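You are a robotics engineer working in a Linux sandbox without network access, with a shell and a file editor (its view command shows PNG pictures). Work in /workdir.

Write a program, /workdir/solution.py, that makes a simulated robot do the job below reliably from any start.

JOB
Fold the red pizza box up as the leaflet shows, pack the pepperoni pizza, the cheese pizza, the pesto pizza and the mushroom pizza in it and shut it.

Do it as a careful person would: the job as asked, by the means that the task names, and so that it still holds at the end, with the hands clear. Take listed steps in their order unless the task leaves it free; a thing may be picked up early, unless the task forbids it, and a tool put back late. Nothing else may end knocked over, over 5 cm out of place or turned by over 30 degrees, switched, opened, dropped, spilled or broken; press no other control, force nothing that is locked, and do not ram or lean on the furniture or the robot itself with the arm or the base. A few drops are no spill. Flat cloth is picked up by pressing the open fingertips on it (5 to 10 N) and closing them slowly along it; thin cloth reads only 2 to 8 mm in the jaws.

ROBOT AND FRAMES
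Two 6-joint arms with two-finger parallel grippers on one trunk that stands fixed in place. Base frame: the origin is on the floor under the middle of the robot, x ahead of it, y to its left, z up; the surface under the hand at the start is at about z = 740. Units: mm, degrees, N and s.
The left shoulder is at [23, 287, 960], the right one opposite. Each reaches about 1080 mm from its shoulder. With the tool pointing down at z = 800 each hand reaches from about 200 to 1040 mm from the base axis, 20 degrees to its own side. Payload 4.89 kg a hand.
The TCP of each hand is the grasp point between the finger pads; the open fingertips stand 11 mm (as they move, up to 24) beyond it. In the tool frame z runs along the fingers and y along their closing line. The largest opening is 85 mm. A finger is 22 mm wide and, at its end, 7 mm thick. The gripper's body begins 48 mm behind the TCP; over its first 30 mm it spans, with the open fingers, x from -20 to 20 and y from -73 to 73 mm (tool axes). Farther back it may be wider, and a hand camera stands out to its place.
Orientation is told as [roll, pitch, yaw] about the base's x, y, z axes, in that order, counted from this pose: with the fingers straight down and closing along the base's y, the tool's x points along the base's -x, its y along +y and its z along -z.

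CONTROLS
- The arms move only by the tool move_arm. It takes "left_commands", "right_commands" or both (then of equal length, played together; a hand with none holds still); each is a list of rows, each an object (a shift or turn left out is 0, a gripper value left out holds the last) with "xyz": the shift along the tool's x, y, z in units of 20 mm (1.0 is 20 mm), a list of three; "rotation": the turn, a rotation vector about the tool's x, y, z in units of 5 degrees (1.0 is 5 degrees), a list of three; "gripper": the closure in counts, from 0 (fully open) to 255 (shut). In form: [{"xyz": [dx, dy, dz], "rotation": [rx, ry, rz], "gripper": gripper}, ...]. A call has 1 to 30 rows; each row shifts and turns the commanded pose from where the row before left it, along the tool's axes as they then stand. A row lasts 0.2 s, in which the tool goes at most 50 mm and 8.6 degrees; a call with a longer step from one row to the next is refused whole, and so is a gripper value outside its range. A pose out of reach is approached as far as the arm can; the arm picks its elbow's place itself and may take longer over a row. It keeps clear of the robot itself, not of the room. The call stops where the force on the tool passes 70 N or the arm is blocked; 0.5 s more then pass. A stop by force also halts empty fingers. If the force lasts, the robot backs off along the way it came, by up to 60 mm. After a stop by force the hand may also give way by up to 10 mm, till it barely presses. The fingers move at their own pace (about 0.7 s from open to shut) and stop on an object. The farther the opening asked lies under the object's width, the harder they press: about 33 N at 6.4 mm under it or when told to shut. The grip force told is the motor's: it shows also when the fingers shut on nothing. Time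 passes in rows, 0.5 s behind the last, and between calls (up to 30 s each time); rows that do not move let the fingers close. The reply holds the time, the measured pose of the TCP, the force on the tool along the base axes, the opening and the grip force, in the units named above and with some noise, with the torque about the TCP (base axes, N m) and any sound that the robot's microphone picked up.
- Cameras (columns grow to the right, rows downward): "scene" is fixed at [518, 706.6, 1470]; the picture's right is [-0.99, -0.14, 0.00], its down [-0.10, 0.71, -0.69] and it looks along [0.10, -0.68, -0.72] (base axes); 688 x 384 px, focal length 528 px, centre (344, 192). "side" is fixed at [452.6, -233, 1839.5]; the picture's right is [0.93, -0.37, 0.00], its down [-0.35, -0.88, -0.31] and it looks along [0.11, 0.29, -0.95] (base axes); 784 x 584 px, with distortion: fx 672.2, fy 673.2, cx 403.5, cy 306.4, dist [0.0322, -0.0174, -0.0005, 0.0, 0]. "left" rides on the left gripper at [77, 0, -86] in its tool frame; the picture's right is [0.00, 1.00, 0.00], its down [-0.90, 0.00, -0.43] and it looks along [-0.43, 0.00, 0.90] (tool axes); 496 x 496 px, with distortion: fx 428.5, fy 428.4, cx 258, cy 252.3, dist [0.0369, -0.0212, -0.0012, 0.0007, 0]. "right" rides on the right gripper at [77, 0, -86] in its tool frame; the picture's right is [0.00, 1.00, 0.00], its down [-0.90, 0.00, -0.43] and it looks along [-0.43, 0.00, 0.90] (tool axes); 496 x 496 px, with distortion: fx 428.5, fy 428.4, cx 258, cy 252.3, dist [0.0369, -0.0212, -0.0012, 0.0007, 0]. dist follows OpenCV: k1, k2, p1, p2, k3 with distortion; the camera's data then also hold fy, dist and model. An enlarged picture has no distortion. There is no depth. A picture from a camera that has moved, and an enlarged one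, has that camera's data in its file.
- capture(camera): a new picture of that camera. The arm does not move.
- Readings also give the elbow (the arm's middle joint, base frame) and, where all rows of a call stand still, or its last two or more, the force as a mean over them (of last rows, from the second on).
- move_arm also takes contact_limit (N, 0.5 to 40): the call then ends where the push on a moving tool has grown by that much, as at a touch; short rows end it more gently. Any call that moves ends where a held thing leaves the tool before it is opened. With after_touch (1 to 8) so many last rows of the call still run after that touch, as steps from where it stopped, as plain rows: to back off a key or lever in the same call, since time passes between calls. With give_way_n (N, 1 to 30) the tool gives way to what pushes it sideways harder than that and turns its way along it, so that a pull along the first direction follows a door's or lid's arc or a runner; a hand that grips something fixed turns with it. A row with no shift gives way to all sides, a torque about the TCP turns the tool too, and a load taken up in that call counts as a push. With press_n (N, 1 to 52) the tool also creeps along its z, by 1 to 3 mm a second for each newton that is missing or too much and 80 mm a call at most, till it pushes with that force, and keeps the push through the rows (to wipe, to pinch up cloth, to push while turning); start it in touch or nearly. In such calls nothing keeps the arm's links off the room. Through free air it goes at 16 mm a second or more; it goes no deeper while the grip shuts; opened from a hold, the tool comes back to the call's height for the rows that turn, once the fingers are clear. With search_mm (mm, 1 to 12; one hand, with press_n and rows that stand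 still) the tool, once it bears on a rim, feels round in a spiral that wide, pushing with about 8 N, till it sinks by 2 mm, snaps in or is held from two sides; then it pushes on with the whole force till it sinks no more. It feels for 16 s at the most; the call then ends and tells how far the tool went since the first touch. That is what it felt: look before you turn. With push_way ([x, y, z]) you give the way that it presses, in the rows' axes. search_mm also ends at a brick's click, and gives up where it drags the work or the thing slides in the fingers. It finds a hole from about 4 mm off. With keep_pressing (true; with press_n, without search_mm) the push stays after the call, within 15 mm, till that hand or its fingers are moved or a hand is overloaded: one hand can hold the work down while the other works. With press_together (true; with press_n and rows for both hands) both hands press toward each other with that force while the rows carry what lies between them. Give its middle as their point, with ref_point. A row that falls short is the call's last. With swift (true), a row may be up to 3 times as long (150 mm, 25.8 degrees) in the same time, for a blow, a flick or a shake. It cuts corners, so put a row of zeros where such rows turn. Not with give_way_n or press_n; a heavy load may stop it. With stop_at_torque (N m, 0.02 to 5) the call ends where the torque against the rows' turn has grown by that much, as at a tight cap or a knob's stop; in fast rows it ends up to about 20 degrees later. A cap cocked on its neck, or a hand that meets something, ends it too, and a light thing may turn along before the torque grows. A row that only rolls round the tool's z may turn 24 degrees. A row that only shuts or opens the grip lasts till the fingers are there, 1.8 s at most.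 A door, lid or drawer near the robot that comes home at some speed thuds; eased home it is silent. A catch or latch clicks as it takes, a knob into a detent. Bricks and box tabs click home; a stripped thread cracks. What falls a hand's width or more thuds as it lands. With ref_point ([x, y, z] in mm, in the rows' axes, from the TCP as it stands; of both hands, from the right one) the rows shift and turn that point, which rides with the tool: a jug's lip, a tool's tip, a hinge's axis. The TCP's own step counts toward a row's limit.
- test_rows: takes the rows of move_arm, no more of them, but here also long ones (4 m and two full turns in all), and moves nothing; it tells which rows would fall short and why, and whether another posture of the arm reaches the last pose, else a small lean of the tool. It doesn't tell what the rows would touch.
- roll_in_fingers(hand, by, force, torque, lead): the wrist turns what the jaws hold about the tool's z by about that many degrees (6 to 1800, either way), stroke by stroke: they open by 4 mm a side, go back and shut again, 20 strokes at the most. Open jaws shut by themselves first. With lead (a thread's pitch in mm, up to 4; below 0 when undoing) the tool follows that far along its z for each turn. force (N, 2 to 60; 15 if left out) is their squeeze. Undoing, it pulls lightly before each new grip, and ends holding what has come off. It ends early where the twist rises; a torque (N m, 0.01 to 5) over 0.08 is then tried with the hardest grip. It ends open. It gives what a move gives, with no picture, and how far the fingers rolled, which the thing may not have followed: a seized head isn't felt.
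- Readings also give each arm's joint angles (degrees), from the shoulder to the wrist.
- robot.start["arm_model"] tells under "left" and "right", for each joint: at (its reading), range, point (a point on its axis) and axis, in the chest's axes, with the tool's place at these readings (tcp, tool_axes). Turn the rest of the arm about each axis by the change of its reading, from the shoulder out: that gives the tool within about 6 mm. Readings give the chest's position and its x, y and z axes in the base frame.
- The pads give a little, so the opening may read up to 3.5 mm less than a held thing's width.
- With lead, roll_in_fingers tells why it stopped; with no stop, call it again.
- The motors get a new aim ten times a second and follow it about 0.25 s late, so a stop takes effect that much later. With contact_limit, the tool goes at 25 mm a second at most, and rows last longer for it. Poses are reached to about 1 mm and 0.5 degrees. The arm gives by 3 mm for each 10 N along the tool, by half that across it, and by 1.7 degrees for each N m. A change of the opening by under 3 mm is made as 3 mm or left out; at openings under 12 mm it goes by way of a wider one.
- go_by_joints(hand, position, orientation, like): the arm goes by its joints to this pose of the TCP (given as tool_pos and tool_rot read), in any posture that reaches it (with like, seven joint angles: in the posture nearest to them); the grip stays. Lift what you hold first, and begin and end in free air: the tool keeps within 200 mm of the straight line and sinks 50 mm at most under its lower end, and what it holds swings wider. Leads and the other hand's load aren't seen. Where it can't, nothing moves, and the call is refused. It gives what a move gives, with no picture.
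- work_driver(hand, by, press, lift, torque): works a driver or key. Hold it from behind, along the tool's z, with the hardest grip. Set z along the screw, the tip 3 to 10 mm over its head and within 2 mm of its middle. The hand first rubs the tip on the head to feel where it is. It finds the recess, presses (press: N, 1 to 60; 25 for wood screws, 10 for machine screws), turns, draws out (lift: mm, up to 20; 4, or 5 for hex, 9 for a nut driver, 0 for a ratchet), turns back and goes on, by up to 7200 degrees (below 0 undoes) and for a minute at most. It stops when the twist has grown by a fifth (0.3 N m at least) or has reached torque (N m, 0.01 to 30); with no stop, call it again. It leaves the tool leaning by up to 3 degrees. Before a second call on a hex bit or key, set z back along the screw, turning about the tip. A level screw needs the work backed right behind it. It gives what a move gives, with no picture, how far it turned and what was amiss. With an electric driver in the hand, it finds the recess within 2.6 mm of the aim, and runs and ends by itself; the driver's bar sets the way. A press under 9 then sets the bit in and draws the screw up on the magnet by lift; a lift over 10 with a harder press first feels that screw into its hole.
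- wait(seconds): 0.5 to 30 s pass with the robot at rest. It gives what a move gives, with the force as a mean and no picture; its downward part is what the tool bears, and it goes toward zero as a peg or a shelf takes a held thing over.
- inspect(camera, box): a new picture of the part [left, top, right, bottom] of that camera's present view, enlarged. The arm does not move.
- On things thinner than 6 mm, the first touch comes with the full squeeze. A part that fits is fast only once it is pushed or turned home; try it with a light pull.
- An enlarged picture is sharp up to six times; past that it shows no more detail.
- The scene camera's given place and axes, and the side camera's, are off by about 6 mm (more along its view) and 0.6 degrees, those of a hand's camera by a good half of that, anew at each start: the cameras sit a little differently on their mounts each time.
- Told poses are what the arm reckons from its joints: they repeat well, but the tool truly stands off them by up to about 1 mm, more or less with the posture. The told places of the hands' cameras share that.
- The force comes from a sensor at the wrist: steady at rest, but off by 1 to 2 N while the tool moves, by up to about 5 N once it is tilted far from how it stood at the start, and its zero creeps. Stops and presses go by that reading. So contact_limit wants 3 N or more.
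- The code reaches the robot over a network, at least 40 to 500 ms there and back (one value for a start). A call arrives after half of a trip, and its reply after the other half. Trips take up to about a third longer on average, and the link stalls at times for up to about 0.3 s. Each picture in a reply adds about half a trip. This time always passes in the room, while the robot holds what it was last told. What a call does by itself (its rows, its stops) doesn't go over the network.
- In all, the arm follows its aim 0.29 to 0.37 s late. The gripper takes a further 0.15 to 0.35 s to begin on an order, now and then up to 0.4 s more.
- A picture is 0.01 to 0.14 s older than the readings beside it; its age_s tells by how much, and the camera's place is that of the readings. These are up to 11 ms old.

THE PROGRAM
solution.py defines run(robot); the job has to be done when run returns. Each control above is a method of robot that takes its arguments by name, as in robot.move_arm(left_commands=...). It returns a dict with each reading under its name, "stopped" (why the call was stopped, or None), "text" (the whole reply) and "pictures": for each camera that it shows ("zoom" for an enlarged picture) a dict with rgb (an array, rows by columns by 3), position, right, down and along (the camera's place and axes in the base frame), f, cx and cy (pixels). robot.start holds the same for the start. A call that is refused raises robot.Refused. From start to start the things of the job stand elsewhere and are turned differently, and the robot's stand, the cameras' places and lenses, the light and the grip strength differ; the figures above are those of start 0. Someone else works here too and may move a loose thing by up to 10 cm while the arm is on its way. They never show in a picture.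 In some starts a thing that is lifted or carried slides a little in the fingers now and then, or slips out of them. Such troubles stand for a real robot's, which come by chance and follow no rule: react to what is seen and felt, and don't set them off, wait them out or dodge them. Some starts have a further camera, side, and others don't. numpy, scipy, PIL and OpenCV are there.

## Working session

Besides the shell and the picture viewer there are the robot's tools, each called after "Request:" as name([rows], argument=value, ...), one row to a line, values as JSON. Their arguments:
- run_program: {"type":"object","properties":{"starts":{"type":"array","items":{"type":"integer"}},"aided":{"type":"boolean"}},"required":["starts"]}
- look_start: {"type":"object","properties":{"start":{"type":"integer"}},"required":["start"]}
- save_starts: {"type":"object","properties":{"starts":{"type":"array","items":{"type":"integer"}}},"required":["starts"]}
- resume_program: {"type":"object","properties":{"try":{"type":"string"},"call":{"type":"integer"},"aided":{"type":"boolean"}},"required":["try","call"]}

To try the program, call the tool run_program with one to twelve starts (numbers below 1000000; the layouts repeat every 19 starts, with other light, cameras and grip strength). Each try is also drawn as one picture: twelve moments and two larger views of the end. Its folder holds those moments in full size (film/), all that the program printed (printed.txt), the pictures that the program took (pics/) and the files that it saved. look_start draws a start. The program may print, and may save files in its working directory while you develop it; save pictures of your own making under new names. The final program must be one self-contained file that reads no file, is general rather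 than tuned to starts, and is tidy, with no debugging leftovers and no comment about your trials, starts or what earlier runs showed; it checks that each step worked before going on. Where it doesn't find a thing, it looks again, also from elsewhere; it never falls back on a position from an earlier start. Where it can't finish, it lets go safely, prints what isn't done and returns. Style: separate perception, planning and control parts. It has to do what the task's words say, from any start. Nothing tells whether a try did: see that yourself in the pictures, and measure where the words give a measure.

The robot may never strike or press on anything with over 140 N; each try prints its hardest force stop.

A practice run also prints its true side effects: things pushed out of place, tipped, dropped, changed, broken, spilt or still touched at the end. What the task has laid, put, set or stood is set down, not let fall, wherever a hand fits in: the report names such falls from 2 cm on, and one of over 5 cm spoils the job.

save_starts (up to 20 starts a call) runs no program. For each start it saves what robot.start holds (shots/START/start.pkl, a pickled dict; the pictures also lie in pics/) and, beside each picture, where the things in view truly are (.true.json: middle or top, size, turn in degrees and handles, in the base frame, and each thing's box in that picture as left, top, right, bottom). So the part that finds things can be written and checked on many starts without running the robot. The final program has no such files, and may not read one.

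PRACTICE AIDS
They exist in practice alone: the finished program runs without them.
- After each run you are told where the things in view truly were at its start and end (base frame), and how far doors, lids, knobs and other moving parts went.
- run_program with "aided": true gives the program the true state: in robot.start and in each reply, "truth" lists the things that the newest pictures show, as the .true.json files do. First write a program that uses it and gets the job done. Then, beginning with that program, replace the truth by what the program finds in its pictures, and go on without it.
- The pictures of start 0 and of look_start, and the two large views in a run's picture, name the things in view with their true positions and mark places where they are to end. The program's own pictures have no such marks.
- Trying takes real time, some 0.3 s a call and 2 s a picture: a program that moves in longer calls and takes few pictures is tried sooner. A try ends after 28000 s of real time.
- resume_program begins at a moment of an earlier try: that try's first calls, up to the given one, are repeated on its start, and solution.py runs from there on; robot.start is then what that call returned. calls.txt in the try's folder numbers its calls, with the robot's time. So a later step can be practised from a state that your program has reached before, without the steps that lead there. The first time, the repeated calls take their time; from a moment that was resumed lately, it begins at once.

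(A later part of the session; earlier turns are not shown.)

```bash
cd /workdir && ls && wc -l src/*.py && cat build.sh sum.sh last.sh at.sh && cat src/10_geometry.py src/20_model.py
```

```text
at.sh
build.sh
dev
last.sh
pics
runs
shots
solution.py
src
start0
sum.sh
tools_geom.py
tools_summary.py
   93 src/10_geometry.py
   82 src/20_model.py
  264 src/30_vision.py
  354 src/40_planning.py
  148 src/50_control.py
  533 src/60_job.py
 1474 total
#!/bin/bash
# build.sh final | build.sh FIRST LAST [STATE]
cd /workdir
python3 - "$@" <<'PY'
import glob,sys
s='\n\n'.join(open(f).read() for f in sorted(glob.glob('src/*.py')))
if sys.argv[1]!='final':
    s+='\nFIRST,LAST,STATE,FINE=%s,%s,%r,%r\n'%(sys.argv[1],sys.argv[2],(sys.argv+[''])[3],(sys.argv+['',''])[4])+open('dev/wrap.py').read()
compile(s,'solution.py','exec'); open('solution.py','w').write(s)
PY
#!/bin/bash
# sum.sh RUNPREFIX
for d in /workdir/runs/$1_*; do echo "== $(basename $d)"; grep -E "^STEP|70 N|reach|blocked" $d/log.txt | sed "s/'//g; s/ 740\. *\]/]/; s/STEP \([0-9]*\) .* call/\1/" | cut -c1-${2:-210}; tail -3 $d/printed.txt | cut -c1-300; done; date
#!/bin/bash
d=$(ls -d /workdir/runs/* | tail -1); echo $d; date; cat $d/log.txt | grep -v "changed by as much" | sed "s/right /r/g; s/left /l/g; s/front /f/g; s/back /b/g; s/'//g" | cut -c1-${1:-300}
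#!/bin/bash
# at.sh RUN : step -> call number
grep STEP runs/$1/log.txt | while read l; do t=$(echo "$l" | sed 's/.* t \([0-9.]*\).*/\1/'); echo "$(echo $l | cut -c1-30) -> $(awk -v t=$t '$2+0<=t+0.35{n=$1" "$4} END{print n}' runs/$1/calls.txt)"; done
"""Fold the red pizza box as its leaflet shows, pack the four pizzas in it and shut it.

One hand pins the card to the table while the other folds.  Creases spring back to
about 0.6 of the angle they were bent to, so panels that must stand by themselves are
bent well past square.  The lid's flap is left springy: tucked in, it holds the lid shut.

Parts: geometry, box model, perception, planning, control, the job.  Units: mm, degrees, N.
"""
import re
from collections import namedtuple

import cv2
import numpy as np
from scipy import ndimage
from scipy.spatial.transform import Rotation

# ======================================================================================
# Geometry
# ======================================================================================

HANDS = ("left", "right")
OWN_SIDE = {"left": 1, "right": -1}
X, Y, Z = np.eye(3)
DOWN = np.diag([-1.0, 1.0, -1.0])       # tool axes: fingers down, closing along y
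SHUT = 0.0                              # opening that asks for fully shut fingers
FINGER_HALF = 11.0                      # half the width of a finger
CAMERA_AT = np.array([77.0, 0.0, -86.0])
CAMERA_ALONG = np.array([-0.43, 0.0, 0.903])

# A waypoint of a hand; opening (mm) and step (mm a row) may be left out.
Pose = namedtuple("Pose", "pos rot opening step", defaults=(None, None))


class Trouble(Exception):
    """A step cannot be finished."""


def vec(*parts):
    return np.array(parts, float)


def cos_sin(angle):
    return np.cos(np.radians(angle)), np.sin(np.radians(angle))


def turn(axis, angle):
    return Rotation.from_rotvec(np.radians(angle) * np.asarray(axis, float)).as_matrix()


def wrap(angle):
    return (angle + 180.0) % 360.0 - 180.0


def sweep(start, end, step):
    """Values after start up to end, evenly spaced and at most step apart."""
    return np.linspace(start, end, max(1, int(np.ceil(abs(end - start) / step))) + 1)[1:]


def tip_reach(opening):
    """How far the fingertips stand beyond the TCP; the fingers swing on 57 mm links."""
    return 24.0 - 57.0 * (0.9945 - np.sqrt(1.0 - ((opening / 2.0 - 6.0) / 57.0) ** 2))


def fingertip(x=0.0, side=0, opening=SHUT):
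    """A point of the fingertips in the tool frame; side picks the finger at +y or -y."""
    return vec(x, side * opening / 2.0, tip_reach(opening) if opening else 24.0)


class Frame:
    """An upright frame on the table: the origin and a turn about z."""

    def __init__(self, origin, yaw):
        self.origin, self.yaw, self.axes = np.array(origin, float), float(yaw), turn(Z, yaw)

    def to_base(self, points):
        return self.origin + np.asarray(points, float) @ self.axes.T

    def to_local(self, points):
        return (np.asarray(points, float) - self.origin) @ self.axes

    def place(self, point, rot, tool_point=fingertip(), opening=None, step=None):
        """The pose that puts tool_point on point, with the tool's axes rot (in this frame)."""
        rot = self.axes @ rot
        return Pose(self.to_base(point) - rot @ tool_point, rot, opening, step)


def camera_pose(target, distance, yaw=0.0, tilt=0.0, opening=None):
    """The pose whose hand camera has target a little above the middle of its picture."""
    rot = turn(Z, yaw) @ turn(Y, tilt) @ DOWN
    sight = rot @ turn(Y, 9.0) @ CAMERA_ALONG
    return Pose(target - distance * sight - rot @ CAMERA_AT, rot, opening)


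# ======================================================================================
# Box model: x to the right, y toward the lid, origin on the table under the box's floor
# ======================================================================================

CARD = 2.6                  # thickness; the creases lie halfway through it
SKIN = CARD / 2.0
SIDE_X, SIDE_HEIGHT = 81.5, 41.0
EAR_Y = 83.3
WALL_Y, WALL_HEIGHT = 86.6, 40.9
LID_HALF, LID_LENGTH = 77.0, 163.0
WING_WIDTH, FLAP_WIDTH = 32.0, 32.0
INNER_WALL_Y = -79.4        # where the front wall's inner half stands once it is locked

# A panel turns up about its crease (a point on it) and reaches from there along way.
Panel = namedtuple("Panel", "parent crease way outline")


def _mirrored(half):
    return half + [(-x, y) for x, y in reversed(half)]


def _blank():
    lid, flap = WALL_Y + WALL_HEIGHT, WALL_Y + WALL_HEIGHT + LID_LENGTH
    panels = {
        "floor": Panel(None, (0, 0), (0, 1), _mirrored([(SIDE_X, -WALL_Y), (SIDE_X, WALL_Y)])),
        "front wall": Panel("floor", (0, -WALL_Y), (0, -1), _mirrored([(80, -WALL_Y), (80, -lid)])),
        "wall top": Panel("front wall", (0, -lid), (0, -1), _mirrored([(79, -lid), (79, -134.6)])),
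        "inner wall": Panel("wall top", (0, -134.6), (0, -1), _mirrored(
            [(79, -134.6), (76, -173), (62, -173), (62, -176), (28, -176), (28, -173)])),
        "back wall": Panel("floor", (0, WALL_Y), (0, 1), _mirrored([(80, WALL_Y), (80, lid)])),
        "lid": Panel("back wall", (0, lid), (0, 1), _mirrored([(LID_HALF, lid), (LID_HALF, flap)])),
        "flap": Panel("lid", (0, flap), (0, 1), _mirrored([(71.3, flap), (60, 322.5)])),
    }
    for hand in HANDS:
        s = -OWN_SIDE[hand]

        def add(name, parent, crease, way, outline):
            panels[hand + " " + name] = Panel(parent, (s * crease[0], crease[1]),
                                              (s * way[0], way[1]), [(s * x, y) for x, y in outline])

        add("side", "floor", (SIDE_X, 0), (1, 0),
            [(SIDE_X, -EAR_Y), (122, -EAR_Y), (122, EAR_Y), (SIDE_X, EAR_Y)])
        add("back ear", hand + " side", (0, EAR_Y), (0, 1),
            [(84.5, EAR_Y), (120, EAR_Y), (120, 111.8), (110, 131.8), (84.5, 131.8)])
        add("front ear", hand + " side", (0, -EAR_Y), (0, -1),
            [(84.5, -EAR_Y), (120, -EAR_Y), (120, -115.7), (110, -135.7), (84.5, -135.7)])
        add("wing", "lid", (LID_HALF, 0), (1, 0),
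            [(LID_HALF, 134), (88, 139), (100, 152.5), (109, 170), (109, 270.7), (LID_HALF, 283.3)])
    return panels


PANELS = _blank()


class Box:
    """Where the box stands and how far each crease is bent (0 is flat)."""

    def __init__(self, frame, bends=None):
        self.frame = frame
        self.bends = dict(bends or {})

    def changed(self, names, change):
        """A copy, moved by change[:3] (x, y, yaw) and bent by the rest at the named creases."""
        frame = Frame(self.frame.origin + [change[0], change[1], 0.0], self.frame.yaw + change[2])
        bent = {name: self.bends.get(name, 0.0) + by for name, by in zip(names, change[3:])}
        return Box(frame, {**self.bends, **bent})

    def placements(self):
        """For each panel the (rotation, shift) from the flat blank's mid-plane to the base."""
        placed = {None: (self.frame.axes, self.frame.to_base(SKIN * Z))}
        for name, panel in PANELS.items():
            rot, shift = placed[panel.parent]
            crease = vec(*panel.crease, 0)
            bend = turn(vec(panel.way[1], -panel.way[0], 0), self.bends.get(name, 0.0))
            placed[name] = (rot @ bend, shift + rot @ (crease - bend @ crease))
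        return placed

    def outlines(self, height=0.0):
        """The corners of every panel in the base frame, this far above its mid-plane."""
        placed = self.placements()
        return [vec(*[(x, y, height) for x, y in panel.outline]) @ placed[name][0].T + placed[name][1]
                for name, panel in PANELS.items()]
```

```bash
cd /workdir && cat src/30_vision.py
```

```text
# ======================================================================================
# Perception
# ======================================================================================

WOOD = vec(1.15, 1.0, 0.76)     # the table's colour, by which each picture is balanced
EDGE_REDNESS = 0.15             # halfway between table and card
SEAT_SPREAD = vec(4, 4, 5, 0.4, 0.4, 0.4)       # how far off a hand's camera may be seated


class View:
    """A picture sorted by colour, and its camera; seat corrects the camera's given pose."""

    def __init__(self, picture, seat):
        self.camera, self.seat = picture, seat
        self.axes = np.column_stack([picture[key] for key in ("right", "down", "along")])
        rgb = cv2.GaussianBlur(picture["rgb"].astype(np.float32), (0, 0), 0.6) + 1.0
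        self.shape = rgb.shape[:2]
        self.lit = rgb.max(axis=2) > 50.0
        tint = rgb / rgb[..., 1:2]
        wooden = self.lit & (np.abs(tint / WOOD - 1.0).max(axis=2) < 0.1)
        rgb /= np.median(tint[wooden], axis=0) if wooden.mean() > 0.05 else WOOD
        red, green, blue = rgb.transpose(2, 0, 1)
        self.light = green
        self.redness = (red - green) / (red + green)
        self.blueness = (blue - green) / (blue + green)
        self.card = self.lit & (self.redness > 0.25) & (self.blueness > -0.02)
        self.table = self.lit & (np.abs(self.redness) < 0.055) & (np.abs(self.blueness) < 0.07)

    def project(self, points, seat=None):
        """Pixels (column, row) of points in the base frame."""
        seat, camera = self.seat if seat is None else seat, self.camera
        local = (points - camera["position"]) @ self.axes - seat[:3]
        local = local @ Rotation.from_rotvec(seat[3:], degrees=True).as_matrix()
        ray = np.clip(local[..., :2] / np.maximum(local[..., 2:], 1.0), -2.0, 2.0)
        u, v = ray[..., 0], ray[..., 1]
        k1, k2, p1, p2, k3 = camera.get("dist", [0.0] * 5)
        r2 = np.minimum(u * u + v * v, 1.0)
        gain = 1.0 + r2 * (k1 + r2 * (k2 + r2 * k3))
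        u, v = (u * gain + 2 * p1 * u * v + p2 * (r2 + 2 * u * u),
                v * gain + 2 * p2 * u * v + p1 * (r2 + 2 * v * v))
        return np.stack([camera["cx"] + camera["f"] * u,
                         camera["cy"] + camera.get("fy", camera["f"]) * v], axis=-1) - 0.5

    def silhouette(self, box):
        mask = np.zeros(self.shape, np.uint8)
        for face in box.outlines(SKIN) + box.outlines(-SKIN):
            corners = np.linspace(face, np.roll(face, -1, axis=0), 4, endpoint=False, axis=1)
            pixels = self.project(corners.reshape(-1, 3))
            cv2.fillPoly(mask, [np.round(16 * pixels).astype(np.int32)], 1, shift=4)
        return mask.astype(bool)


def sample(image, pixels):
    """The image's values at these (column, row) places; zero outside."""
    return ndimage.map_coordinates(image.astype(np.float32), [pixels[..., 1], pixels[..., 0]], order=1)


def _edge_marks():
    """Marks along every panel's edges: the panel's name, the mark and the edge's direction."""
    marks = []
    for name, panel in PANELS.items():
        corners = vec(*[(x, y, 0) for x, y in panel.outline])
        for start, end in zip(corners, np.roll(corners, -1, axis=0)):
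            length = np.linalg.norm(end - start)
            way = (end - start) / length
            marks += [(name, start + along * way, way) for along in np.arange(4.0, length - 3.0, 5.0)]
    return [np.array(column) for column in zip(*marks)]


MARK_PANEL, MARK_POINT, MARK_WAY = _edge_marks()


def place_marks(box, panels, points):
    placed, result = box.placements(), np.zeros_like(points)
    for name in set(panels):
        result[panels == name] = points[panels == name] @ placed[name][0].T + placed[name][1]
    return result


Edges = namedtuple("Edges", "panels points normals seen")


def match_edges(view, box, reach):
    """Pairs the marks on the box's silhouette with the nearest edge between card and table."""
    top, bottom, ahead = (view.project(place_marks(box, MARK_PANEL, MARK_POINT + shift))
                          for shift in (SKIN * Z, -SKIN * Z, SKIN * Z + MARK_WAY))
    normals = (ahead - top)[:, ::-1] * [1.0, -1.0]
    normals /= np.linalg.norm(normals, axis=1, keepdims=True) + 1e-9
    mask = view.silhouette(box)
    normals *= np.where(sample(mask, top + 4 * normals) > 0.5, -1.0, 1.0)[:, None]
    face = np.where(np.sum((top - bottom) * normals, axis=1) > 0, 1.0, -1.0)
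    pixels = np.where(face[:, None] > 0, top, bottom)

    def along_normals(image, steps):
        return sample(image, pixels[:, None] + steps[None, :, None] * normals[:, None])

    on_rim = ((along_normals(mask, vec(2, 4, 6)).max(axis=1) < 0.5)
              & (along_normals(mask, vec(-2, -4)).min(axis=1) > 0.5))
    steps = np.arange(-reach - 4.0, reach + 4.1)
    excess = along_normals(view.redness, steps) - EDGE_REDNESS
    inner, outer = excess[:, 3:-4], excess[:, 4:-3]
    crossing = ((inner >= 0) & (outer < 0) & (along_normals(view.card, steps)[:, :-7] > 0.5)
                & (along_normals(view.table, steps)[:, 7:] > 0.5))
    offsets = np.where(crossing, steps[3:-4] + inner / np.maximum(inner - outer, 1e-6), np.inf)
    nearest = offsets[np.arange(len(offsets)), np.abs(offsets).argmin(axis=1)]
    good = on_rim & np.isfinite(nearest)
    return Edges(MARK_PANEL[good], (MARK_POINT + SKIN * face[:, None] * Z)[good], normals[good],
                 pixels[good] + nearest[good, None] * normals[good])


def agreement(views, box):
    """By how many pixels the box covers more card than bare table."""
    masks = [view.silhouette(box) for view in views]
    return sum(int(view.card[mask].sum()) - int(view.table[mask].sum()) for view, mask in zip(views, masks))


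def rough_fit(views, box, creases=()):
    """Walks the box's place and the named creases to where it agrees best with the views."""
    units = np.diag([1.0, 1.0, 0.3] + [0.7] * len(creases))
    best = agreement(views, box)
    for size in (24, 12, 6, 3):
        before = None
        while best != before:
            before = best
            for unit in [*units, *-units]:
                trial = box.changed(creases, size * unit)
                if (value := agreement(views, trial)) > best + 15 * size:
                    best, box = value, trial
    return box


# spread: the standard errors of x, y, yaw and the bends; support: matched marks in each view.
Fit = namedtuple("Fit", "box seat spread support")


def fit_box(views, box, creases=(), learn_seat=False, reaches=(20, 14, 9, 6, 4, 3, 3)):
    """Fits the box's place, the named creases and, if asked, the camera's seat to the views."""
    count = 3 + len(creases)
    prior = np.concatenate([vec(30, 30, 10), np.full(len(creases), 15.0),
                            SEAT_SPREAD if learn_seat else []])

    def misses(values, edges):
        moved, seat = box.changed(creases, values[:count]), values[count:] if learn_seat else None
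        return [np.sum((view.project(place_marks(moved, e.panels, e.points), seat) - e.seen)
                       * e.normals, axis=1) for view, e in zip(views, edges)]

    values = np.zeros(len(prior))
    for reach in reaches:
        edges = [match_edges(view, box.changed(creases, values[:count]), reach) for view in views]
        miss = np.concatenate(misses(values, edges))
        slope = np.column_stack([(np.concatenate(misses(values + 0.05 * unit, edges)) - miss) / 0.05
                                 for unit in np.eye(len(prior))])
        step = np.zeros(len(prior))
        for scale in (reach / 2.0, reach / 3.0, reach / 4.0):
            weight = 1.0 / (1.0 + ((miss + slope @ step) / scale) ** 2)
            firmness = (slope.T * weight) @ slope + np.diag(prior ** -2.0)
            step = -np.linalg.solve(firmness, (slope.T * weight) @ miss + values / prior ** 2)
        values += step
        if learn_seat:
            for view in views:
                view.seat = values[count:].copy()
    support = [int(np.sum(np.abs(miss) < 1.2)) for miss in misses(values, edges)]
    return Fit(box.changed(creases, values[:count]), views[0].seat,
               np.sqrt(np.diag(np.linalg.inv(firmness)))[:count], support)


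class TableMap:
    """What the pictures show on the table's plane, on a grid in the base frame."""

    CELL = 4.0
    CORNER = vec(100, -720)
    SIZE = (270, 370)

    def __init__(self, views, height):
        self.height = height
        cells = np.stack(np.meshgrid(*map(np.arange, self.SIZE), indexing="ij"), axis=-1)
        points = self.point(cells)
        pixels = [view.project(points) for view in views]
        self.card, self.table = (
            np.any([sample(getattr(view, kind), at) > 0.5 for view, at in zip(views, pixels)], axis=0)
            for kind in ("card", "table"))

    def point(self, cells):
        flat = self.CORNER + self.CELL * np.asarray(cells, float)
        return np.concatenate([flat, np.full(flat.shape[:-1] + (1,), self.height)], axis=-1)

    def cells(self, points):
        return (points[..., :2] - self.CORNER) / self.CELL

    def footprint(self, box):
        mask = np.zeros(self.SIZE, np.uint8)
        for face in box.outlines():
            cv2.fillPoly(mask, [np.round(self.cells(face)[:, ::-1]).astype(np.int32)], 1)
        return mask.astype(bool)

    def find_blank(self):
        """The flat blank that best explains the red cells, and the share of it that is seen."""
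        evidence = self.card.astype(np.float32) - self.table
        half, best = 88, (-np.inf, None)
        padded = np.pad(evidence, half)
        for yaw in np.arange(-180.0, 180.0, 3.0):
            shape = self.footprint(Box(Frame(self.point((half, half)), yaw)))[:2 * half + 1, :2 * half + 1]
            pattern = 2.0 * shape - ndimage.maximum_filter(shape, 9)
            _, score, _, (column, row) = cv2.minMaxLoc(
                cv2.matchTemplate(padded, pattern.astype(np.float32), cv2.TM_CCORR))
            if score > best[0]:
                best = (score, Box(Frame(self.point((row, column)), yaw)))
        return best[1], self.card[self.footprint(best[1])].mean()

    def clearance(self, box):
        """For each cell, the distance to anything that is neither bare table nor this box."""
        free = self.table | ndimage.binary_dilation(self.footprint(box), iterations=2)
        free = ndimage.binary_opening(free | ~ndimage.binary_opening(~free), iterations=2)
        return self.CELL * (ndimage.distance_transform_edt(free) - ndimage.distance_transform_edt(~free))


PIZZA_WIDTH, PIZZA_HEIGHT = 52.0, 16.0
TRAY_FLOOR = 5.0
CRUST = vec(0.06, -0.11)        # redness and blueness

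# glow: the log of how much lighter than the crust it is; slack: the worst match that counts.
Topping = namedtuple("Topping", "colour glow slack")
TOPPINGS = {"pepperoni": Topping(vec(0.36, -0.07), -0.3, 0.075),
            "cheese": Topping(vec(0.03, -0.33), 0.45, 0.06),
            "pesto": Topping(vec(-0.16, -0.18), 0.15, 0.06),
            "mushroom": Topping(vec(-0.03, 0.055), 0.55, 0.024)}


def find_pizzas(view, middle, span):
    """The middles of the pizzas' tops that are seen within span of middle, on its level."""
    offsets = np.arange(-span, span + 1.0)
    points = middle + np.stack(np.meshgrid(offsets, offsets, [0.0], indexing="ij"), axis=-1)[:, :, 0]
    pixels = view.project(points)
    colour = np.dstack([sample(view.redness, pixels), sample(view.blueness, pixels)])
    colour[sample(view.lit, pixels) < 0.5] = (-0.1, 0.25)
    shade = np.log(sample(view.light, pixels) + 1.0)
    radius = np.hypot(*np.mgrid[-26:27, -26:27])

    def mean(image, inner, outer):
        ring = ((radius >= inner) & (radius <= outer)).astype(np.float32)
        return cv2.filter2D(image, -1, ring / ring.sum())

    crust, border = (22.5, 25.0), (17.5, 20.5)
    no_crust = mean(((colour - CRUST) ** 2).sum(axis=2), *crust)
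    glow, inside = mean(shade, *border) - mean(shade, *crust), mean(colour, 0.0, 20.0)
    found = {}
    for name, topping in TOPPINGS.items():
        cost = (no_crust + mean(((colour - topping.colour) ** 2).sum(axis=2), *border)
                + 3.0 * ((inside - topping.colour) ** 2).sum(axis=2) + 0.1 * (glow - topping.glow) ** 2)
        best = np.unravel_index(cost.argmin(), cost.shape)
        if cost[best] < topping.slack:
            found[name] = points[best]
    return found


def on_bare_table(view, top):
    ring = top + vec(*[(36 * c, 36 * s, -PIZZA_HEIGHT) for c, s in map(cos_sin, range(0, 360, 15))])
    return sample(view.table, view.project(ring)).mean() > 0.6


def unevenness(view, points):
    """How much the colour varies over these points; a bare surface gives next to nothing."""
    pixels = view.project(points)
    return sum(np.std(sample(image, pixels)) for image in (view.redness, view.blueness))
```

```bash
cd /workdir && cat src/40_planning.py
```

```text
# ======================================================================================
# Planning: where to look
# ======================================================================================

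SHOULDERS = {hand: vec(60, 420 * OWN_SIDE[hand], 960) for hand in HANDS}
PARKED = {"left": Pose(vec(480, 450, 1100), DOWN), "right": Pose(vec(480, -330, 1100), DOWN)}
WRIST_BEHIND, WRIST_REACH = 265.0, 875.0

# Spots on the table (x, y) for the left and the right camera; later rounds look elsewhere.
SURVEYS = (((500, 200), (500, -250)), ((650, 60), (680, -380)), ((420, 380), (400, -120)))

# Views that tell a camera's seat: the spot along the blank, distance, yaw and tilt.
SEAT_VIEWS = ((-40, 330, -75, 5), (180, 330, -75, 20), (70, 460, 0, 15),
              (180, 330, 75, 5), (-40, 330, 75, 20), (70, 380, 0, -10))


def wrist_span(hand, pose):
    return pose.pos - WRIST_BEHIND * pose.rot[:, 2] - SHOULDERS[hand]


def within_reach(hand, pose):
    """The pose, drawn back level toward the shoulder where it is too far from it."""
    span = wrist_span(hand, pose)
    allowed = np.sqrt(WRIST_REACH ** 2 - span[2] ** 2)
    excess = max(0.0, 1.0 - allowed / np.linalg.norm(span[:2]))
    return pose._replace(pos=pose.pos - excess * span * [1, 1, 0])


def view_from(hand, target, distance, yaw=0.0, tilt=15.0, opening=85.0):
    return within_reach(hand, camera_pose(target, distance, yaw, tilt, opening))


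# ======================================================================================
# Planning: sliding the flat blank to where both hands can work on it
# ======================================================================================

# The blank is caged by two shut grippers, across its diagonal: the left one in the notch
# between back ear and wing, the right one in the corner between front ear and inner wall.
CAGE = {"left": vec(-106.0, 138.8, -2.0), "right": vec(91.0, -142.6, -2.0)}
CAGE_ENTRY = {"left": vec(-20.0, 10.0, 0.0), "right": vec(12.0, -12.0, 0.0)}


def plan_slide(chart, box):
    """Frames that take the blank, clear of other things, to lie with its lid to the left."""
    clearance, rim, start = chart.clearance(box), MARK_POINT[::3], box.frame

    def crowding(frame, wanted):
        room = ndimage.map_coordinates(clearance, chart.cells(frame.to_base(rim)).T, order=1)
        lack = np.maximum(wanted - room, 0.0)
        return lack.max() ** 2 + np.mean(lack ** 2)

    wish = vec(np.clip(start.origin[0], 540.0, 600.0), 40.0, start.origin[2])
    places = [Frame(wish + [x, y, 0], 0.0) for x in range(-30, 31, 10) for y in range(-20, 141, 10)]
    goal = min(places, key=lambda frame: crowding(frame, 55.0) + np.linalg.norm(frame.origin - wish))
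    swing = np.clip(wrap(-start.yaw), -115.0, 115.0)
    middle = vec(0, 70, 0)
    first, last = start.to_base(middle), goal.to_base(middle)

    def route(detour, count):
        frames = []
        for part in np.linspace(0.0, 1.0, count + 1)[1:]:
            yaw = start.yaw + part * swing
            at = first + part * (last - first) + np.sin(np.pi * part) * detour
            frames.append(Frame(at - turn(Z, yaw) @ middle, yaw))
        return frames

    detours = [vec(x, y, 0) for x in range(-80, 81, 20) for y in range(-80, 141, 20)]
    return route(min(detours, key=lambda detour: np.linalg.norm(detour) + sum(
        crowding(frame, 35.0) for frame in route(detour, 16))), 36)


def cage_pose(frame, hand, grip, out=0.0, up=0.0):
    """A hand in the cage (out = 0) or clear of it (out = 1); grip is from plan_cage."""
    flank, spin = grip
    spot = (CAGE[hand] + out * CAGE_ENTRY[hand]) * [flank, 1, 1] + up * Z
    return frame.place(spot, turn(Z, spin) @ DOWN, opening=SHUT)


def plan_cage(route):
    """Of the two diagonals the one that stretches the arms less, and the grippers' turn."""
    spin = 0.0 if abs(wrap(route[0].yaw)) < 125.0 else 180.0
    return min(((1, spin), (-1, spin)), key=lambda grip: max(
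        np.linalg.norm(wrist_span(hand, cage_pose(frame, hand, grip))) for frame in route for hand in HANDS))


# ======================================================================================
# Planning: the folds, in the box's frame
# ======================================================================================

def leaning(hand, lean):
    """Tool axes with the camera on the hand's own side and the body leaning out to it."""
    return turn(X, -lean * OWN_SIDE[hand]) @ turn(Z, -90 * OWN_SIDE[hand]) @ DOWN


def pin_pose(frame, hand, y, height):
    """The shut fingers leaning over the spot on the floor that they pin down."""
    return frame.place((0, y + OWN_SIDE[hand] * 0.65 * max(height - 10, 0), height),
                       leaning(hand, 35), fingertip(FINGER_HALF), SHUT)


class EdgeLift:
    """Lifts a flat panel by pushing a finger against its edge and leaning it in under.

    edge is where the finger pushes and outward that edge's normal; the edge lies length
    along way from the crease that is to bend.
    """

    def __init__(self, frame, edge, outward, rot, way, length):
        self.frame, self.edge, self.outward, self.rot = frame, vec(*edge, 0), vec(*outward, 0), rot
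        self.way, self.length = vec(*way, 0), length
        self.corner = fingertip() - FINGER_HALF * (rot.T @ self.outward)

    def _swing(self, angle):
        c, s = cos_sin(angle)
        return (c - 1.0) * self.way + s * Z

    def beside(self, gap, height):
        return self.frame.place(self.edge + gap * self.outward + height * Z, self.rot, self.corner, SHUT)

    def raised(self, angle):
        edge = self.edge + self.length * self._swing(angle)
        lean = turn(np.cross(Z, self.outward), np.clip(1.8 * (edge[2] - 1.0), 0.0, 35.0))
        return self.frame.place(edge, lean @ self.rot, self.corner - Z, SHUT, 4.0)

    def left_off(self, angle):
        """The finger drawn straight out from the raised edge."""
        pose = self.raised(angle)
        return pose._replace(pos=pose.pos + 14.0 * self.push_back(angle))

    def push_back(self, angle):
        """The way in which the edge pushes back on the finger."""
        return self.frame.axes @ (self.outward + (self.outward @ self.way) * self._swing(angle))

    def gap(self, corner):
        """How far outside the flat edge the finger's corner stands."""
        return (self.frame.to_local(corner) - self.edge) @ self.outward


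def side_lift(frame, s):
    return EdgeLift(frame, (s * (SIDE_X + SIDE_HEIGHT), -10), (s, 0), DOWN, (s, 0), SIDE_HEIGHT)


def front_lift(frame):
    return EdgeLift(frame, (0, -173), (0, -1), leaning("right", 0), (0, -1), 173 - WALL_Y)


def back_lift(frame):
    return EdgeLift(frame, (-LID_HALF - WING_WIDTH, WALL_Y + 95), (-1, 0), DOWN, (0, 1), 95.0)


def side_pose(frame, s, angle, y=45.0, up=0.0):
    """The finger behind the side (s: +1 right, -1 left) that is bent by angle."""
    c, sine = cos_sin(angle)
    if angle <= 90:
        x, z = SIDE_HEIGHT * c + SKIN * sine, max(SIDE_HEIGHT * sine - 17, 1.0)
    else:
        x, z = 33 * c + SKIN * sine, SKIN + 33 * sine - SKIN * c
    return frame.place((s * (SIDE_X + x), y, z + up), DOWN, fingertip(s * FINGER_HALF), SHUT)


def ear_pose(frame, s, end, angle, height=14.0):
    """The finger behind the ear (end: +1 back, -1 front) that is bent by angle."""
    c, sine = cos_sin(angle)
    along, behind = vec(-s * sine, end * c, 0), vec(s * c, end * sine, 0)
    bulk = max(FINGER_HALF * abs(c) + 5.8 * abs(sine), 7 * abs(c) + 12.7 * abs(sine))
    at = vec(s * SIDE_X, end * EAR_Y, height) + (30 if end > 0 else 33) * along + (SKIN + bulk) * behind
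    return frame.place(at, DOWN, opening=SHUT)


def front_pose(frame, y, z, step=6.0):
    return frame.place((0, y, z), leaning("right", 0), fingertip(-FINGER_HALF), SHUT, step)


def front_roll_path(frame):
    """Stands the raised front wall up, then rolls its top and its inner half over the ears.

    Breaking the top's crease pushes the ears in, so the wall is let back once to free them.
    """
    top = SKIN + WALL_HEIGHT

    def stand(angles):
        return [front_pose(frame, -WALL_Y - SKIN - 86.5 * c, min(86.5 * s - 10, 75))
                for c, s in map(cos_sin, angles)]

    def tip_over(angles):
        return [front_pose(frame, -WALL_Y + 38 * s - SKIN * c, top + 38 * c + SKIN * s, 4.0)
                for c, s in map(cos_sin, angles)]

    hang = [front_pose(frame, INNER_WALL_Y + 2 * FINGER_HALF + 26 * c + SKIN * s, top - 26 * s + SKIN * c, 2.0)
            for c, s in map(cos_sin, range(0, 76, 15))]
    return (stand(range(20, 91, 10)) + tip_over((15, 30, 45, 60, 75, 45, 15)) + stand((90, 80, 80, 80, 90))
            + tip_over(range(15, 91, 15)) + hang)


def wall_pinch_pose(frame, y, z, opening, tilt=0.0, asked=None, step=None):
    """The open gripper astride the front wall, given by the tip of its outer finger."""
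    return frame.place((0, y, z), turn(X, tilt) @ DOWN, fingertip(0, -1, opening),
                       opening if asked is None else asked, step)


def wall_gather_path(frame):
    """With one finger behind the front wall, the other sweeps the inner half down to it."""
    path = []
    for angle, radius in ((10, 27), (20, 27), (30, 28), (40, 30), (50, 32), (60, 34), (65, 36)):
        c, s = cos_sin(angle)
        tilt = max(0.0, 25.0 * (1.0 - angle / 60.0))
        y, z = INNER_WALL_Y + radius * c + SKIN * s, SKIN + WALL_HEIGHT - radius * s + SKIN * c
        opening = (y + 88.0) / cos_sin(tilt)[0]
        path.append(wall_pinch_pose(frame, -88, z - opening * cos_sin(tilt)[1], opening, tilt))
    return path


def lid_carry_pose(frame, radius, angle):
    """The leaning finger under the lid, which stands out straight from the back wall."""
    c, s = cos_sin(angle)
    return frame.place((0, WALL_Y + SKIN + radius * c, radius * s), leaning("left", 45),
                       fingertip(-FINGER_HALF), SHUT)


def lid_axes(slope):
    """The ways along the lid, and out of its inner face, when it stands at this slope."""
    c, s = cos_sin(slope)
    return vec(0, c, s), vec(0, -s, c)


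def lid_crease(slope):
    """The middle of the lid's crease; it rides on the back wall, which stops upright."""
    return vec(0, WALL_Y, SKIN) + WALL_HEIGHT * lid_axes(min(slope, 90.0))[0]


def wing_pose(frame, s, slope, at, roll, opening, tool_point=None, tilt=0.0):
    """The gripper reaching down along the lid at the crease of a wing.

    at: outward from the crease, out of the lid's face, and up the lid.
    roll: the angle of the closing line from the outward way.
    """
    along, face = lid_axes(slope)
    c, sine = cos_sin(roll)
    closing = c * s * X + sine * face
    rot = turn(X, -tilt) @ np.column_stack([np.cross(closing, along), -closing, -along])
    point = lid_crease(slope) + (LID_HALF + at[0]) * s * X + at[1] * face + at[2] * along
    return frame.place(point, rot, fingertip(0, 0, opening) if tool_point is None else tool_point, opening)


def wing_pinch_pose(frame, s, slope, angle, opening=3.0, up=126.0, radius=24.0):
    """The fingers on both faces of a wing that is bent by angle."""
    c, sine = cos_sin(angle)
    pose = wing_pose(frame, s, slope, (radius * c, radius * sine, up), 90 + angle, opening)
    return pose._replace(opening=SHUT) if opening <= 3.0 else pose


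WING_STRADDLE = 27.0    # how far in from the wing's crease the lower finger backs the lid


def wing_straddle_pose(frame, s, slope, out, height, roll, opening, up=128.0):
    """The open gripper astride lid and wing, given by the corner of its lower finger."""
    return wing_pose(frame, s, slope, (out, height, up), roll, opening,
                     fingertip(s * FINGER_HALF, 1, opening), tilt=8.0)


def wing_squeeze_path(frame, s, slope):
    """With one finger under the lid, the other sweeps the standing wing over onto it."""
    path = []
    for c, sine in map(cos_sin, (55, 70, 85, 100, 115, 130)):
        across = vec(31 * c + SKIN * sine + WING_STRADDLE, 31 * sine - SKIN * c + SKIN)
        span = np.linalg.norm(across)
        roll = min(90.0, np.degrees(np.arctan2(across[1], across[0]) + np.arcsin(9.0 / span)))
        path += [wing_straddle_pose(frame, s, slope, -WING_STRADDLE, -SKIN, roll,
                                    np.sqrt(span ** 2 - 9.0 ** 2))] * 3
    return path


def flap_pinch_pose(frame, slope, angle, opening=3.0, radius=9.0, raised=0.0):
    """The fingers on both faces of the flap that is bent by angle; the lid dips meanwhile."""
    slope = slope - 8.0 * angle / 90.0 + raised
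    along, face = lid_axes(slope)
    c, s = cos_sin(angle)
    way, closing = c * along + s * face, c * face - s * along
    pose = frame.place(lid_crease(slope) + LID_LENGTH * along + radius * way,
                       np.column_stack([np.cross(closing, way), -closing, -way]),
                       fingertip(0, 0, opening), opening)
    return pose._replace(opening=SHUT) if opening <= 3.0 else pose


def lid_push_pose(frame, slope, up, off=SKIN):
    """The leaning finger on the lid's outer face, this far up from the lid's crease."""
    along, face = lid_axes(slope)
    rot = leaning("left", 45)
    corner = FINGER_HALF * np.clip(5.0 * (rot.T @ face)[0], -1.0, 1.0)
    return frame.place(lid_crease(slope) + up * along - off * face, rot, fingertip(corner), SHUT)


def back_stop_pose(frame, y, z):
    return frame.place((0, y, z), leaning("left", 20), fingertip(-FINGER_HALF), SHUT)


def front_hold_pose(frame, y, z):
    return frame.place((0, y, z), leaning("right", 18), opening=SHUT)


def lid_press_pose(frame, gap, up, opening, tilt=8.0, off=0.0):
    """The open gripper's rear finger on the lid, which stands gap degrees short of level."""
    along, face = lid_axes(180.0 - gap)
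    return frame.place(lid_crease(90.0) + up * along - (SKIN + off) * face, turn(X, tilt) @ DOWN,
                       fingertip(0, 1, opening), opening)


def flap_tuck_pose(frame, gap, angle, inward=0.0, opening=50.0, radius=18.0):
    """The front finger bends the flap in to angle while the rear one keeps the lid down."""
    along, face = lid_axes(180.0 - gap)
    c, s = cos_sin(angle)
    out, below = radius * c + SKIN * s, radius * s - SKIN * c
    tilt = np.degrees(np.arcsin((below + SKIN) / opening)) - gap
    return frame.place(lid_crease(90.0) + (LID_LENGTH + out) * along + below * face + inward * Y,
                       turn(X, tilt) @ DOWN, fingertip(0, -1, opening), opening)


# ======================================================================================
# Planning: the pizzas
# ======================================================================================

PLACES = {"pepperoni": (31, 33), "cheese": (-31, 33), "pesto": (31, -29), "mushroom": (-31, -29)}
PIZZA_SEARCH = ((0, -360), (0, -40), (-200, -480), (200, -480), (-200, -150), (200, -150), (0, 380))
PICK_OPENING, HOLD_OPENING, FREE_OPENING = 68.0, 49.0, 64.0
LOW, HIGH = 27.0, 48.0  # heights at which a pizza is carried over the tray and over the box's wall
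GRIP_DEPTH = 13.0       # how far below a pizza's top the fingertips reach


def pizza_pose(top, yaw, above=0.0, opening=None, step=None):
    """The fingers round a pizza whose top's middle is this far above top."""
    return Pose(top + (above - GRIP_DEPTH + tip_reach(PIZZA_WIDTH)) * Z, turn(Z, yaw) @ DOWN, opening, step)


def plan_grip(view, top, liked):
    """The yaw near liked at which both fingers come down on a bare surface."""
    patch = vec(*[(x, y, -8) for x in range(-14, 15, 4) for y in range(32, 47, 2)])

    def cost(yaw):
        return abs(yaw - liked) / 3000.0 + max(
            unevenness(view, top + patch @ turn(Z, yaw + side).T) for side in (0, 180))

    return min(liked + np.arange(-90.0, 90.0, 10.0), key=cost)


def carry_path(frame, top, yaw, place):
    """Takes a pizza to above its place, high only where it has to clear the front wall."""
    def at(point, bottom, turned):
        return pizza_pose(vec(*point[:2], frame.origin[2] + PIZZA_HEIGHT), turned, bottom, step=25.0)

    placed = frame.yaw + 45.0
    gate = frame.to_base((frame.to_local(place)[0], -140, 0))
    if frame.to_local(top)[1] > -140:
        return [at(top, HIGH, yaw), at(place, HIGH, placed)]
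    return [at(top, LOW, yaw), at(gate, LOW, placed), at(gate, HIGH, placed), at(place, HIGH, placed)]
```

```bash
cd /workdir && cat src/50_control.py dev/wrap.py
```

```text
# ======================================================================================
# Control
# ======================================================================================

# mm a newton: away from the shoulder, across that, and up.
COMPLIANCE = vec((0.40, 0.0, 0.12), (0.0, 0.35, 0.0), (0.12, 0.0, 0.58))


class Arms:
    """Moves the hands through poses in the base frame and keeps the newest readings."""

    def __init__(self, robot):
        self.robot = robot
        self.reading = robot.start
        self.clicks = 0
        self.aim = {hand: self.pose(hand) for hand in HANDS}
        self.unloaded = {hand: np.zeros(3) for hand in HANDS}

    def pose(self, hand):
        rot = Rotation.from_euler("xyz", self.reading[hand + "_tool_rot"], degrees=True)
        return Pose(vec(*self.reading[hand + "_tool_pos"]), rot.as_matrix() @ DOWN)

    def point(self, hand, tool_point):
        pose = self.pose(hand)
        return pose.pos + pose.rot @ tool_point

    def force(self, hand):
        """The force on the tool, counted from the last zero_force."""
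        raw = self.reading.get(hand + "_mean force", self.reading[hand + "_force"])
        return vec(*raw) - self.unloaded[hand]

    def zero_force(self, hand):
        self.unloaded[hand] = self.unloaded[hand] + self.force(hand)

    def opening(self, hand):
        return self.reading[hand + "_grip_width"]

    def squeeze(self, hand):
        return self.reading[hand + "_grasp_force"]

    def wait(self, seconds):
        self.reading = self.robot.wait(seconds=seconds)

    def picture(self, camera):
        return self.robot.capture(camera=camera)["pictures"][camera]

    def move(self, hand, path, **options):
        self.move_together({hand: path}, **options)

    def move_together(self, paths, **options):
        stopped = self._run(paths, **options)
        if stopped:
            raise Trouble("the arm was stopped (%s)" % stopped)

    def touch(self, hand, pose, limit=3.0, step=1.5):
        """Moves toward pose until the hand meets something; tells whether it did."""
        return self._run({hand: [pose]}, step=step, settle=0, contact_limit=limit) is not None

    def nudge(self, hand, shift, step=6.0, **options):
        aim = self.aim[hand]
        self.move(hand, [Pose(aim.pos + shift, aim.rot, step=step)], **options)

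    def grip(self, hand, opening):
        self.move(hand, [self.aim[hand]._replace(opening=opening)], settle=5)

    def give(self, hand, force):
        """How far the arm gives to a force on the tool."""
        out = (self.aim[hand].pos - SHOULDERS[hand]) * [1, 1, 0]
        axes = np.column_stack([out, np.cross(Z, out)]) / np.linalg.norm(out)
        axes = np.column_stack([axes, Z])
        return axes @ COMPLIANCE @ axes.T @ force

    def against(self, hand, pose, force):
        """The aim at which the hand stands at pose while this force acts on it."""
        return pose._replace(pos=pose.pos - self.give(hand, force))

    def bear(self, hand, force):
        """Loads a hand that is in touch until this force acts on it, and keeps it pressing."""
        for _ in range(4):
            missing = force - self.force(hand)
            if np.linalg.norm(missing) < 2.5:
                break
            self.nudge(hand, -self.give(hand, missing), step=4.0, settle=4)
        self.move(hand, [], settle=4, press_n=float(force[2]), keep_pressing=True,
                  push_way=(self.aim[hand].rot.T @ -Z).tolist())

    def unload(self, hand):
        """Takes the load off a pressing hand and lifts it clear."""
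        self.nudge(hand, self.give(hand, self.force(hand)) + 10.0 * Z)
        self.aim[hand] = self.pose(hand)

    def _run(self, paths, step=40.0, settle=2, **options):
        """Runs each hand through its poses.  Returns why it stopped early, or None."""
        todo = self._fill_in(paths, step)
        for hand, poses in todo.items():
            poses += [poses[-1] if poses else self.aim[hand]] * settle
        count = len(poses)
        done = 0
        while done < count:
            rows = {hand + "_commands": self._rows(hand, poses[done:done + 30])
                    for hand, poses in todo.items()}
            self.reading = self.robot.move_arm(**rows, **options)
            text, stopped = self.reading["text"], self.reading["stopped"]
            self.clicks += sum(line.count("click") for line in text.split("\n") if "heard" in line)
            short = "out of reach" in text
            if stopped or short:
                for hand in todo:
                    self.aim[hand] = self.pose(hand)
            if stopped and "left the tool" in stopped:
                done += int(re.search(r"stopped in row (\d+)", text).group(1))
            elif stopped or short:
                return stopped or "out of reach"
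            else:
                done += 30
        return None

    def _fill_in(self, paths, step):
        """Cuts paths of equal length into poses one row apart, keeping the hands in step."""
        poses = {hand: [] for hand in paths}
        starts = [self.aim[hand] for hand in paths]
        for goals in zip(*paths.values()):
            legs = [(goal.pos - start.pos, Rotation.from_matrix(start.rot.T @ goal.rot).as_rotvec())
                    for start, goal in zip(starts, goals)]
            count = max(max(np.linalg.norm(shift) / (goal.step or step), np.degrees(np.linalg.norm(swing)) / 7.0)
                        for goal, (shift, swing) in zip(goals, legs))
            for hand, start, goal, (shift, swing) in zip(paths, starts, goals, legs):
                poses[hand] += [Pose(start.pos + part * shift,
                                     start.rot @ Rotation.from_rotvec(part * swing).as_matrix(), goal.opening)
                                for part in sweep(0.0, 1.0, 1.0 / max(count, 1.0))]
            starts = goals
        return poses

    def _rows(self, hand, poses):
        rows = []
        for pose in poses:
            last = self.aim[hand]
            shift = last.rot.T @ (pose.pos - last.pos)
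            swing = Rotation.from_matrix(last.rot.T @ pose.rot).as_rotvec(degrees=True)
            shift *= min(1.0, 49.0 / max(np.linalg.norm(shift), 1e-9))
            swing *= min(1.0, 8.5 / max(np.linalg.norm(swing), 1e-9))
            rows.append({"xyz": (shift / 20.0).tolist(), "rotation": (swing / 5.0).tolist()})
            if pose.opening is not None:
                rows[-1]["gripper"] = int(np.clip(round((85.0 - pose.opening) * 3.0), 0, 255))
            self.aim[hand] = Pose(last.pos + last.rot @ shift,
                                  last.rot @ Rotation.from_rotvec(swing, degrees=True).as_matrix())
        return rows




# ---------------- development wrapper ----------------
import pickle, sys, time as _time
np.set_printoptions(precision=1, suppress=True, linewidth=220)
LOG = open('log.txt', 'w')
def log(*a): print(*a, file=LOG, flush=True)
TR = {}; FRESH = set(); NCALL = [0]; SHOWN = {}
SHORT = lambda n: ''.join(w[0] for w in n.split()) if ' ' in n else n
def tframe():
    t = TR.get('red pizza box')
    if not t: return None
    L = {'left side': (-81.5, 0), 'right side': (81.5, 0), 'back wall': (0, 86.6), 'front wall': (0, -86.6)}
    A = [(0, 0)]; B = [t['centre'][:2]]
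    for n, p in L.items():
        if 'red pizza box ' + n in FRESH: A.append(p); B.append(TR['red pizza box ' + n]['pivot'][:2])
    A = np.array(A, float); B = np.array(B, float); y = t['yaw']
    if len(A) > 2:
        a = A - A.mean(0); c = B - B.mean(0)
        y += np.clip(wrap(np.degrees(np.arctan2((a[:, 0] * c[:, 1] - a[:, 1] * c[:, 0]).sum(), (a * c).sum())) - y), -.5, .5)
    return Frame([*(B - A @ turn(Z, y)[:2, :2].T).mean(0), 740], y)
def tbends(): return {n[14:].replace('lid ', '').replace('lid', 'lid'): t['now'] for n, t in TR.items() if 'now' in t and n in FRESH}
class Spy:
    def __init__(s, r): s.r = r; s.Refused = r.Refused; s.start = r.start; s.take(r.start)
    def take(s, r):
        if r.get('truth'):
            FRESH.clear()
            for t in r['truth']: TR[t['name']] = t; FRESH.add(t['name'])
        return r
    def __getattr__(s, k):
        def f(**kw):
            NCALL[0] += 1; r = s.take(getattr(s.r, k)(**kw))
            for l in r['text'].split('\n'):
                if 'heard' in l or 'stopped' in l or 'reach' in l or 'keep' in l and 'clear' in l: log('   #', l[:170])
            return r
        return f
_run0 = Arms._run
def _run(self, paths, **kw):
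    f = sys._getframe(1)
    while f.f_code.co_name in ('move', 'move_together', 'nudge', 'go', 'grip', '_run'): f = f.f_back
    if f.f_code.co_name in FINE.split(',') and len(paths) == 1 and len(list(paths.values())[0]) > 1:
        (h, P), = paths.items()
        for p in P:
            r = _run(self, {h: [p]}, **kw)
            if r: break
        return r
    r = _run0(self, paths, **kw); F = tframe() or (JOB[0].box.frame if JOB[0].box else None)
    if F and f.f_code.co_name not in ('view', 'park', 'survey', 'bear', 'pin', 'unpin', 'unload', 'let_go'):
        b = tbends(); ch = {SHORT(n): round(v) for n, v in b.items() if abs(v - SHOWN.get(n, 0)) > 1.5}; SHOWN.update({n: v for n, v in b.items() if SHORT(n) in ch})
        j = JOB[0].box.frame
        log('  ', NCALL[0], f.f_code.co_name, *[x for h in paths for x in (h[0], F.to_local(self.point(h, fingertip())), self.force(h) @ F.axes, self.opening(h))], ch or '', 'box', j.to_local(F.origin)[:2], round(wrap(F.yaw - j.yaw), 1))
    return r
Arms._run = _run
_fit0 = fit_box
def fit_box(views, box, creases=(), **kw):
    fit = _fit0(views, box, creases, **kw); F = tframe(); b = tbends()
    log(' FIT', sys._getframe(1).f_code.co_name, 'err', *((F.to_local(fit.box.frame.origin)[:2], round(wrap(fit.box.frame.yaw - F.yaw), 1)) if F else (fit.box.frame.origin, fit.box.frame.yaw)), {SHORT(n): (round(float(fit.box.bends[n]), 1), b.get(n)) for n in creases} or '', 'sp', fit.spread, fit.support, fit.seat if kw else '')
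    return fit
JOB = [None]
_steps0 = Job.steps
def steps(self):
    JOB[0] = self; out = []
    for i, (name, fn) in enumerate(_steps0(self)):
        if not FIRST <= i <= LAST: continue
        def g(name=name, fn=fn, i=i):
            F = tframe(); log('STEP', i, name, 'call', NCALL[0], 't', self.arms.reading['t'], *((F.origin, round(F.yaw, 1)) if F else ()), {SHORT(n[14:].replace('lid ', '')): round(t['now']) for n, t in TR.items() if abs(t.get('now', 0)) > 1})
            pickle.dump(({k: v for k, v in vars(self).items() if k not in ('arms', 'box', 'views')}, self.box and (self.frame.origin, self.frame.yaw, self.box.bends), {h: tuple(p) for h, p in self.arms.aim.items()}, self.arms.unloaded, NCALL[0]), open('state%d.pkl' % i, 'wb'))
            fn()
            if i == LAST: g(name='end', fn=lambda: None, i=i + 1)
        out.append((name, g))
    if FIRST:
        d, b, aim, self.arms.unloaded, n = pickle.load(open('/workdir/runs/%s/state%d.pkl' % (STATE, FIRST), 'rb')); NCALL[0] += n
        vars(self).update(d); self.box = Box(Frame(b[0], b[1]), b[2]); self.arms.aim = {h: Pose(*p) for h, p in aim.items()}
    return out
Job.steps = steps
_main = run
def run(robot):
    spy = Spy(robot)
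    if 'left_tool_pos' not in robot.start: spy.start = spy.wait(seconds=0.5)
    _main(spy)
```

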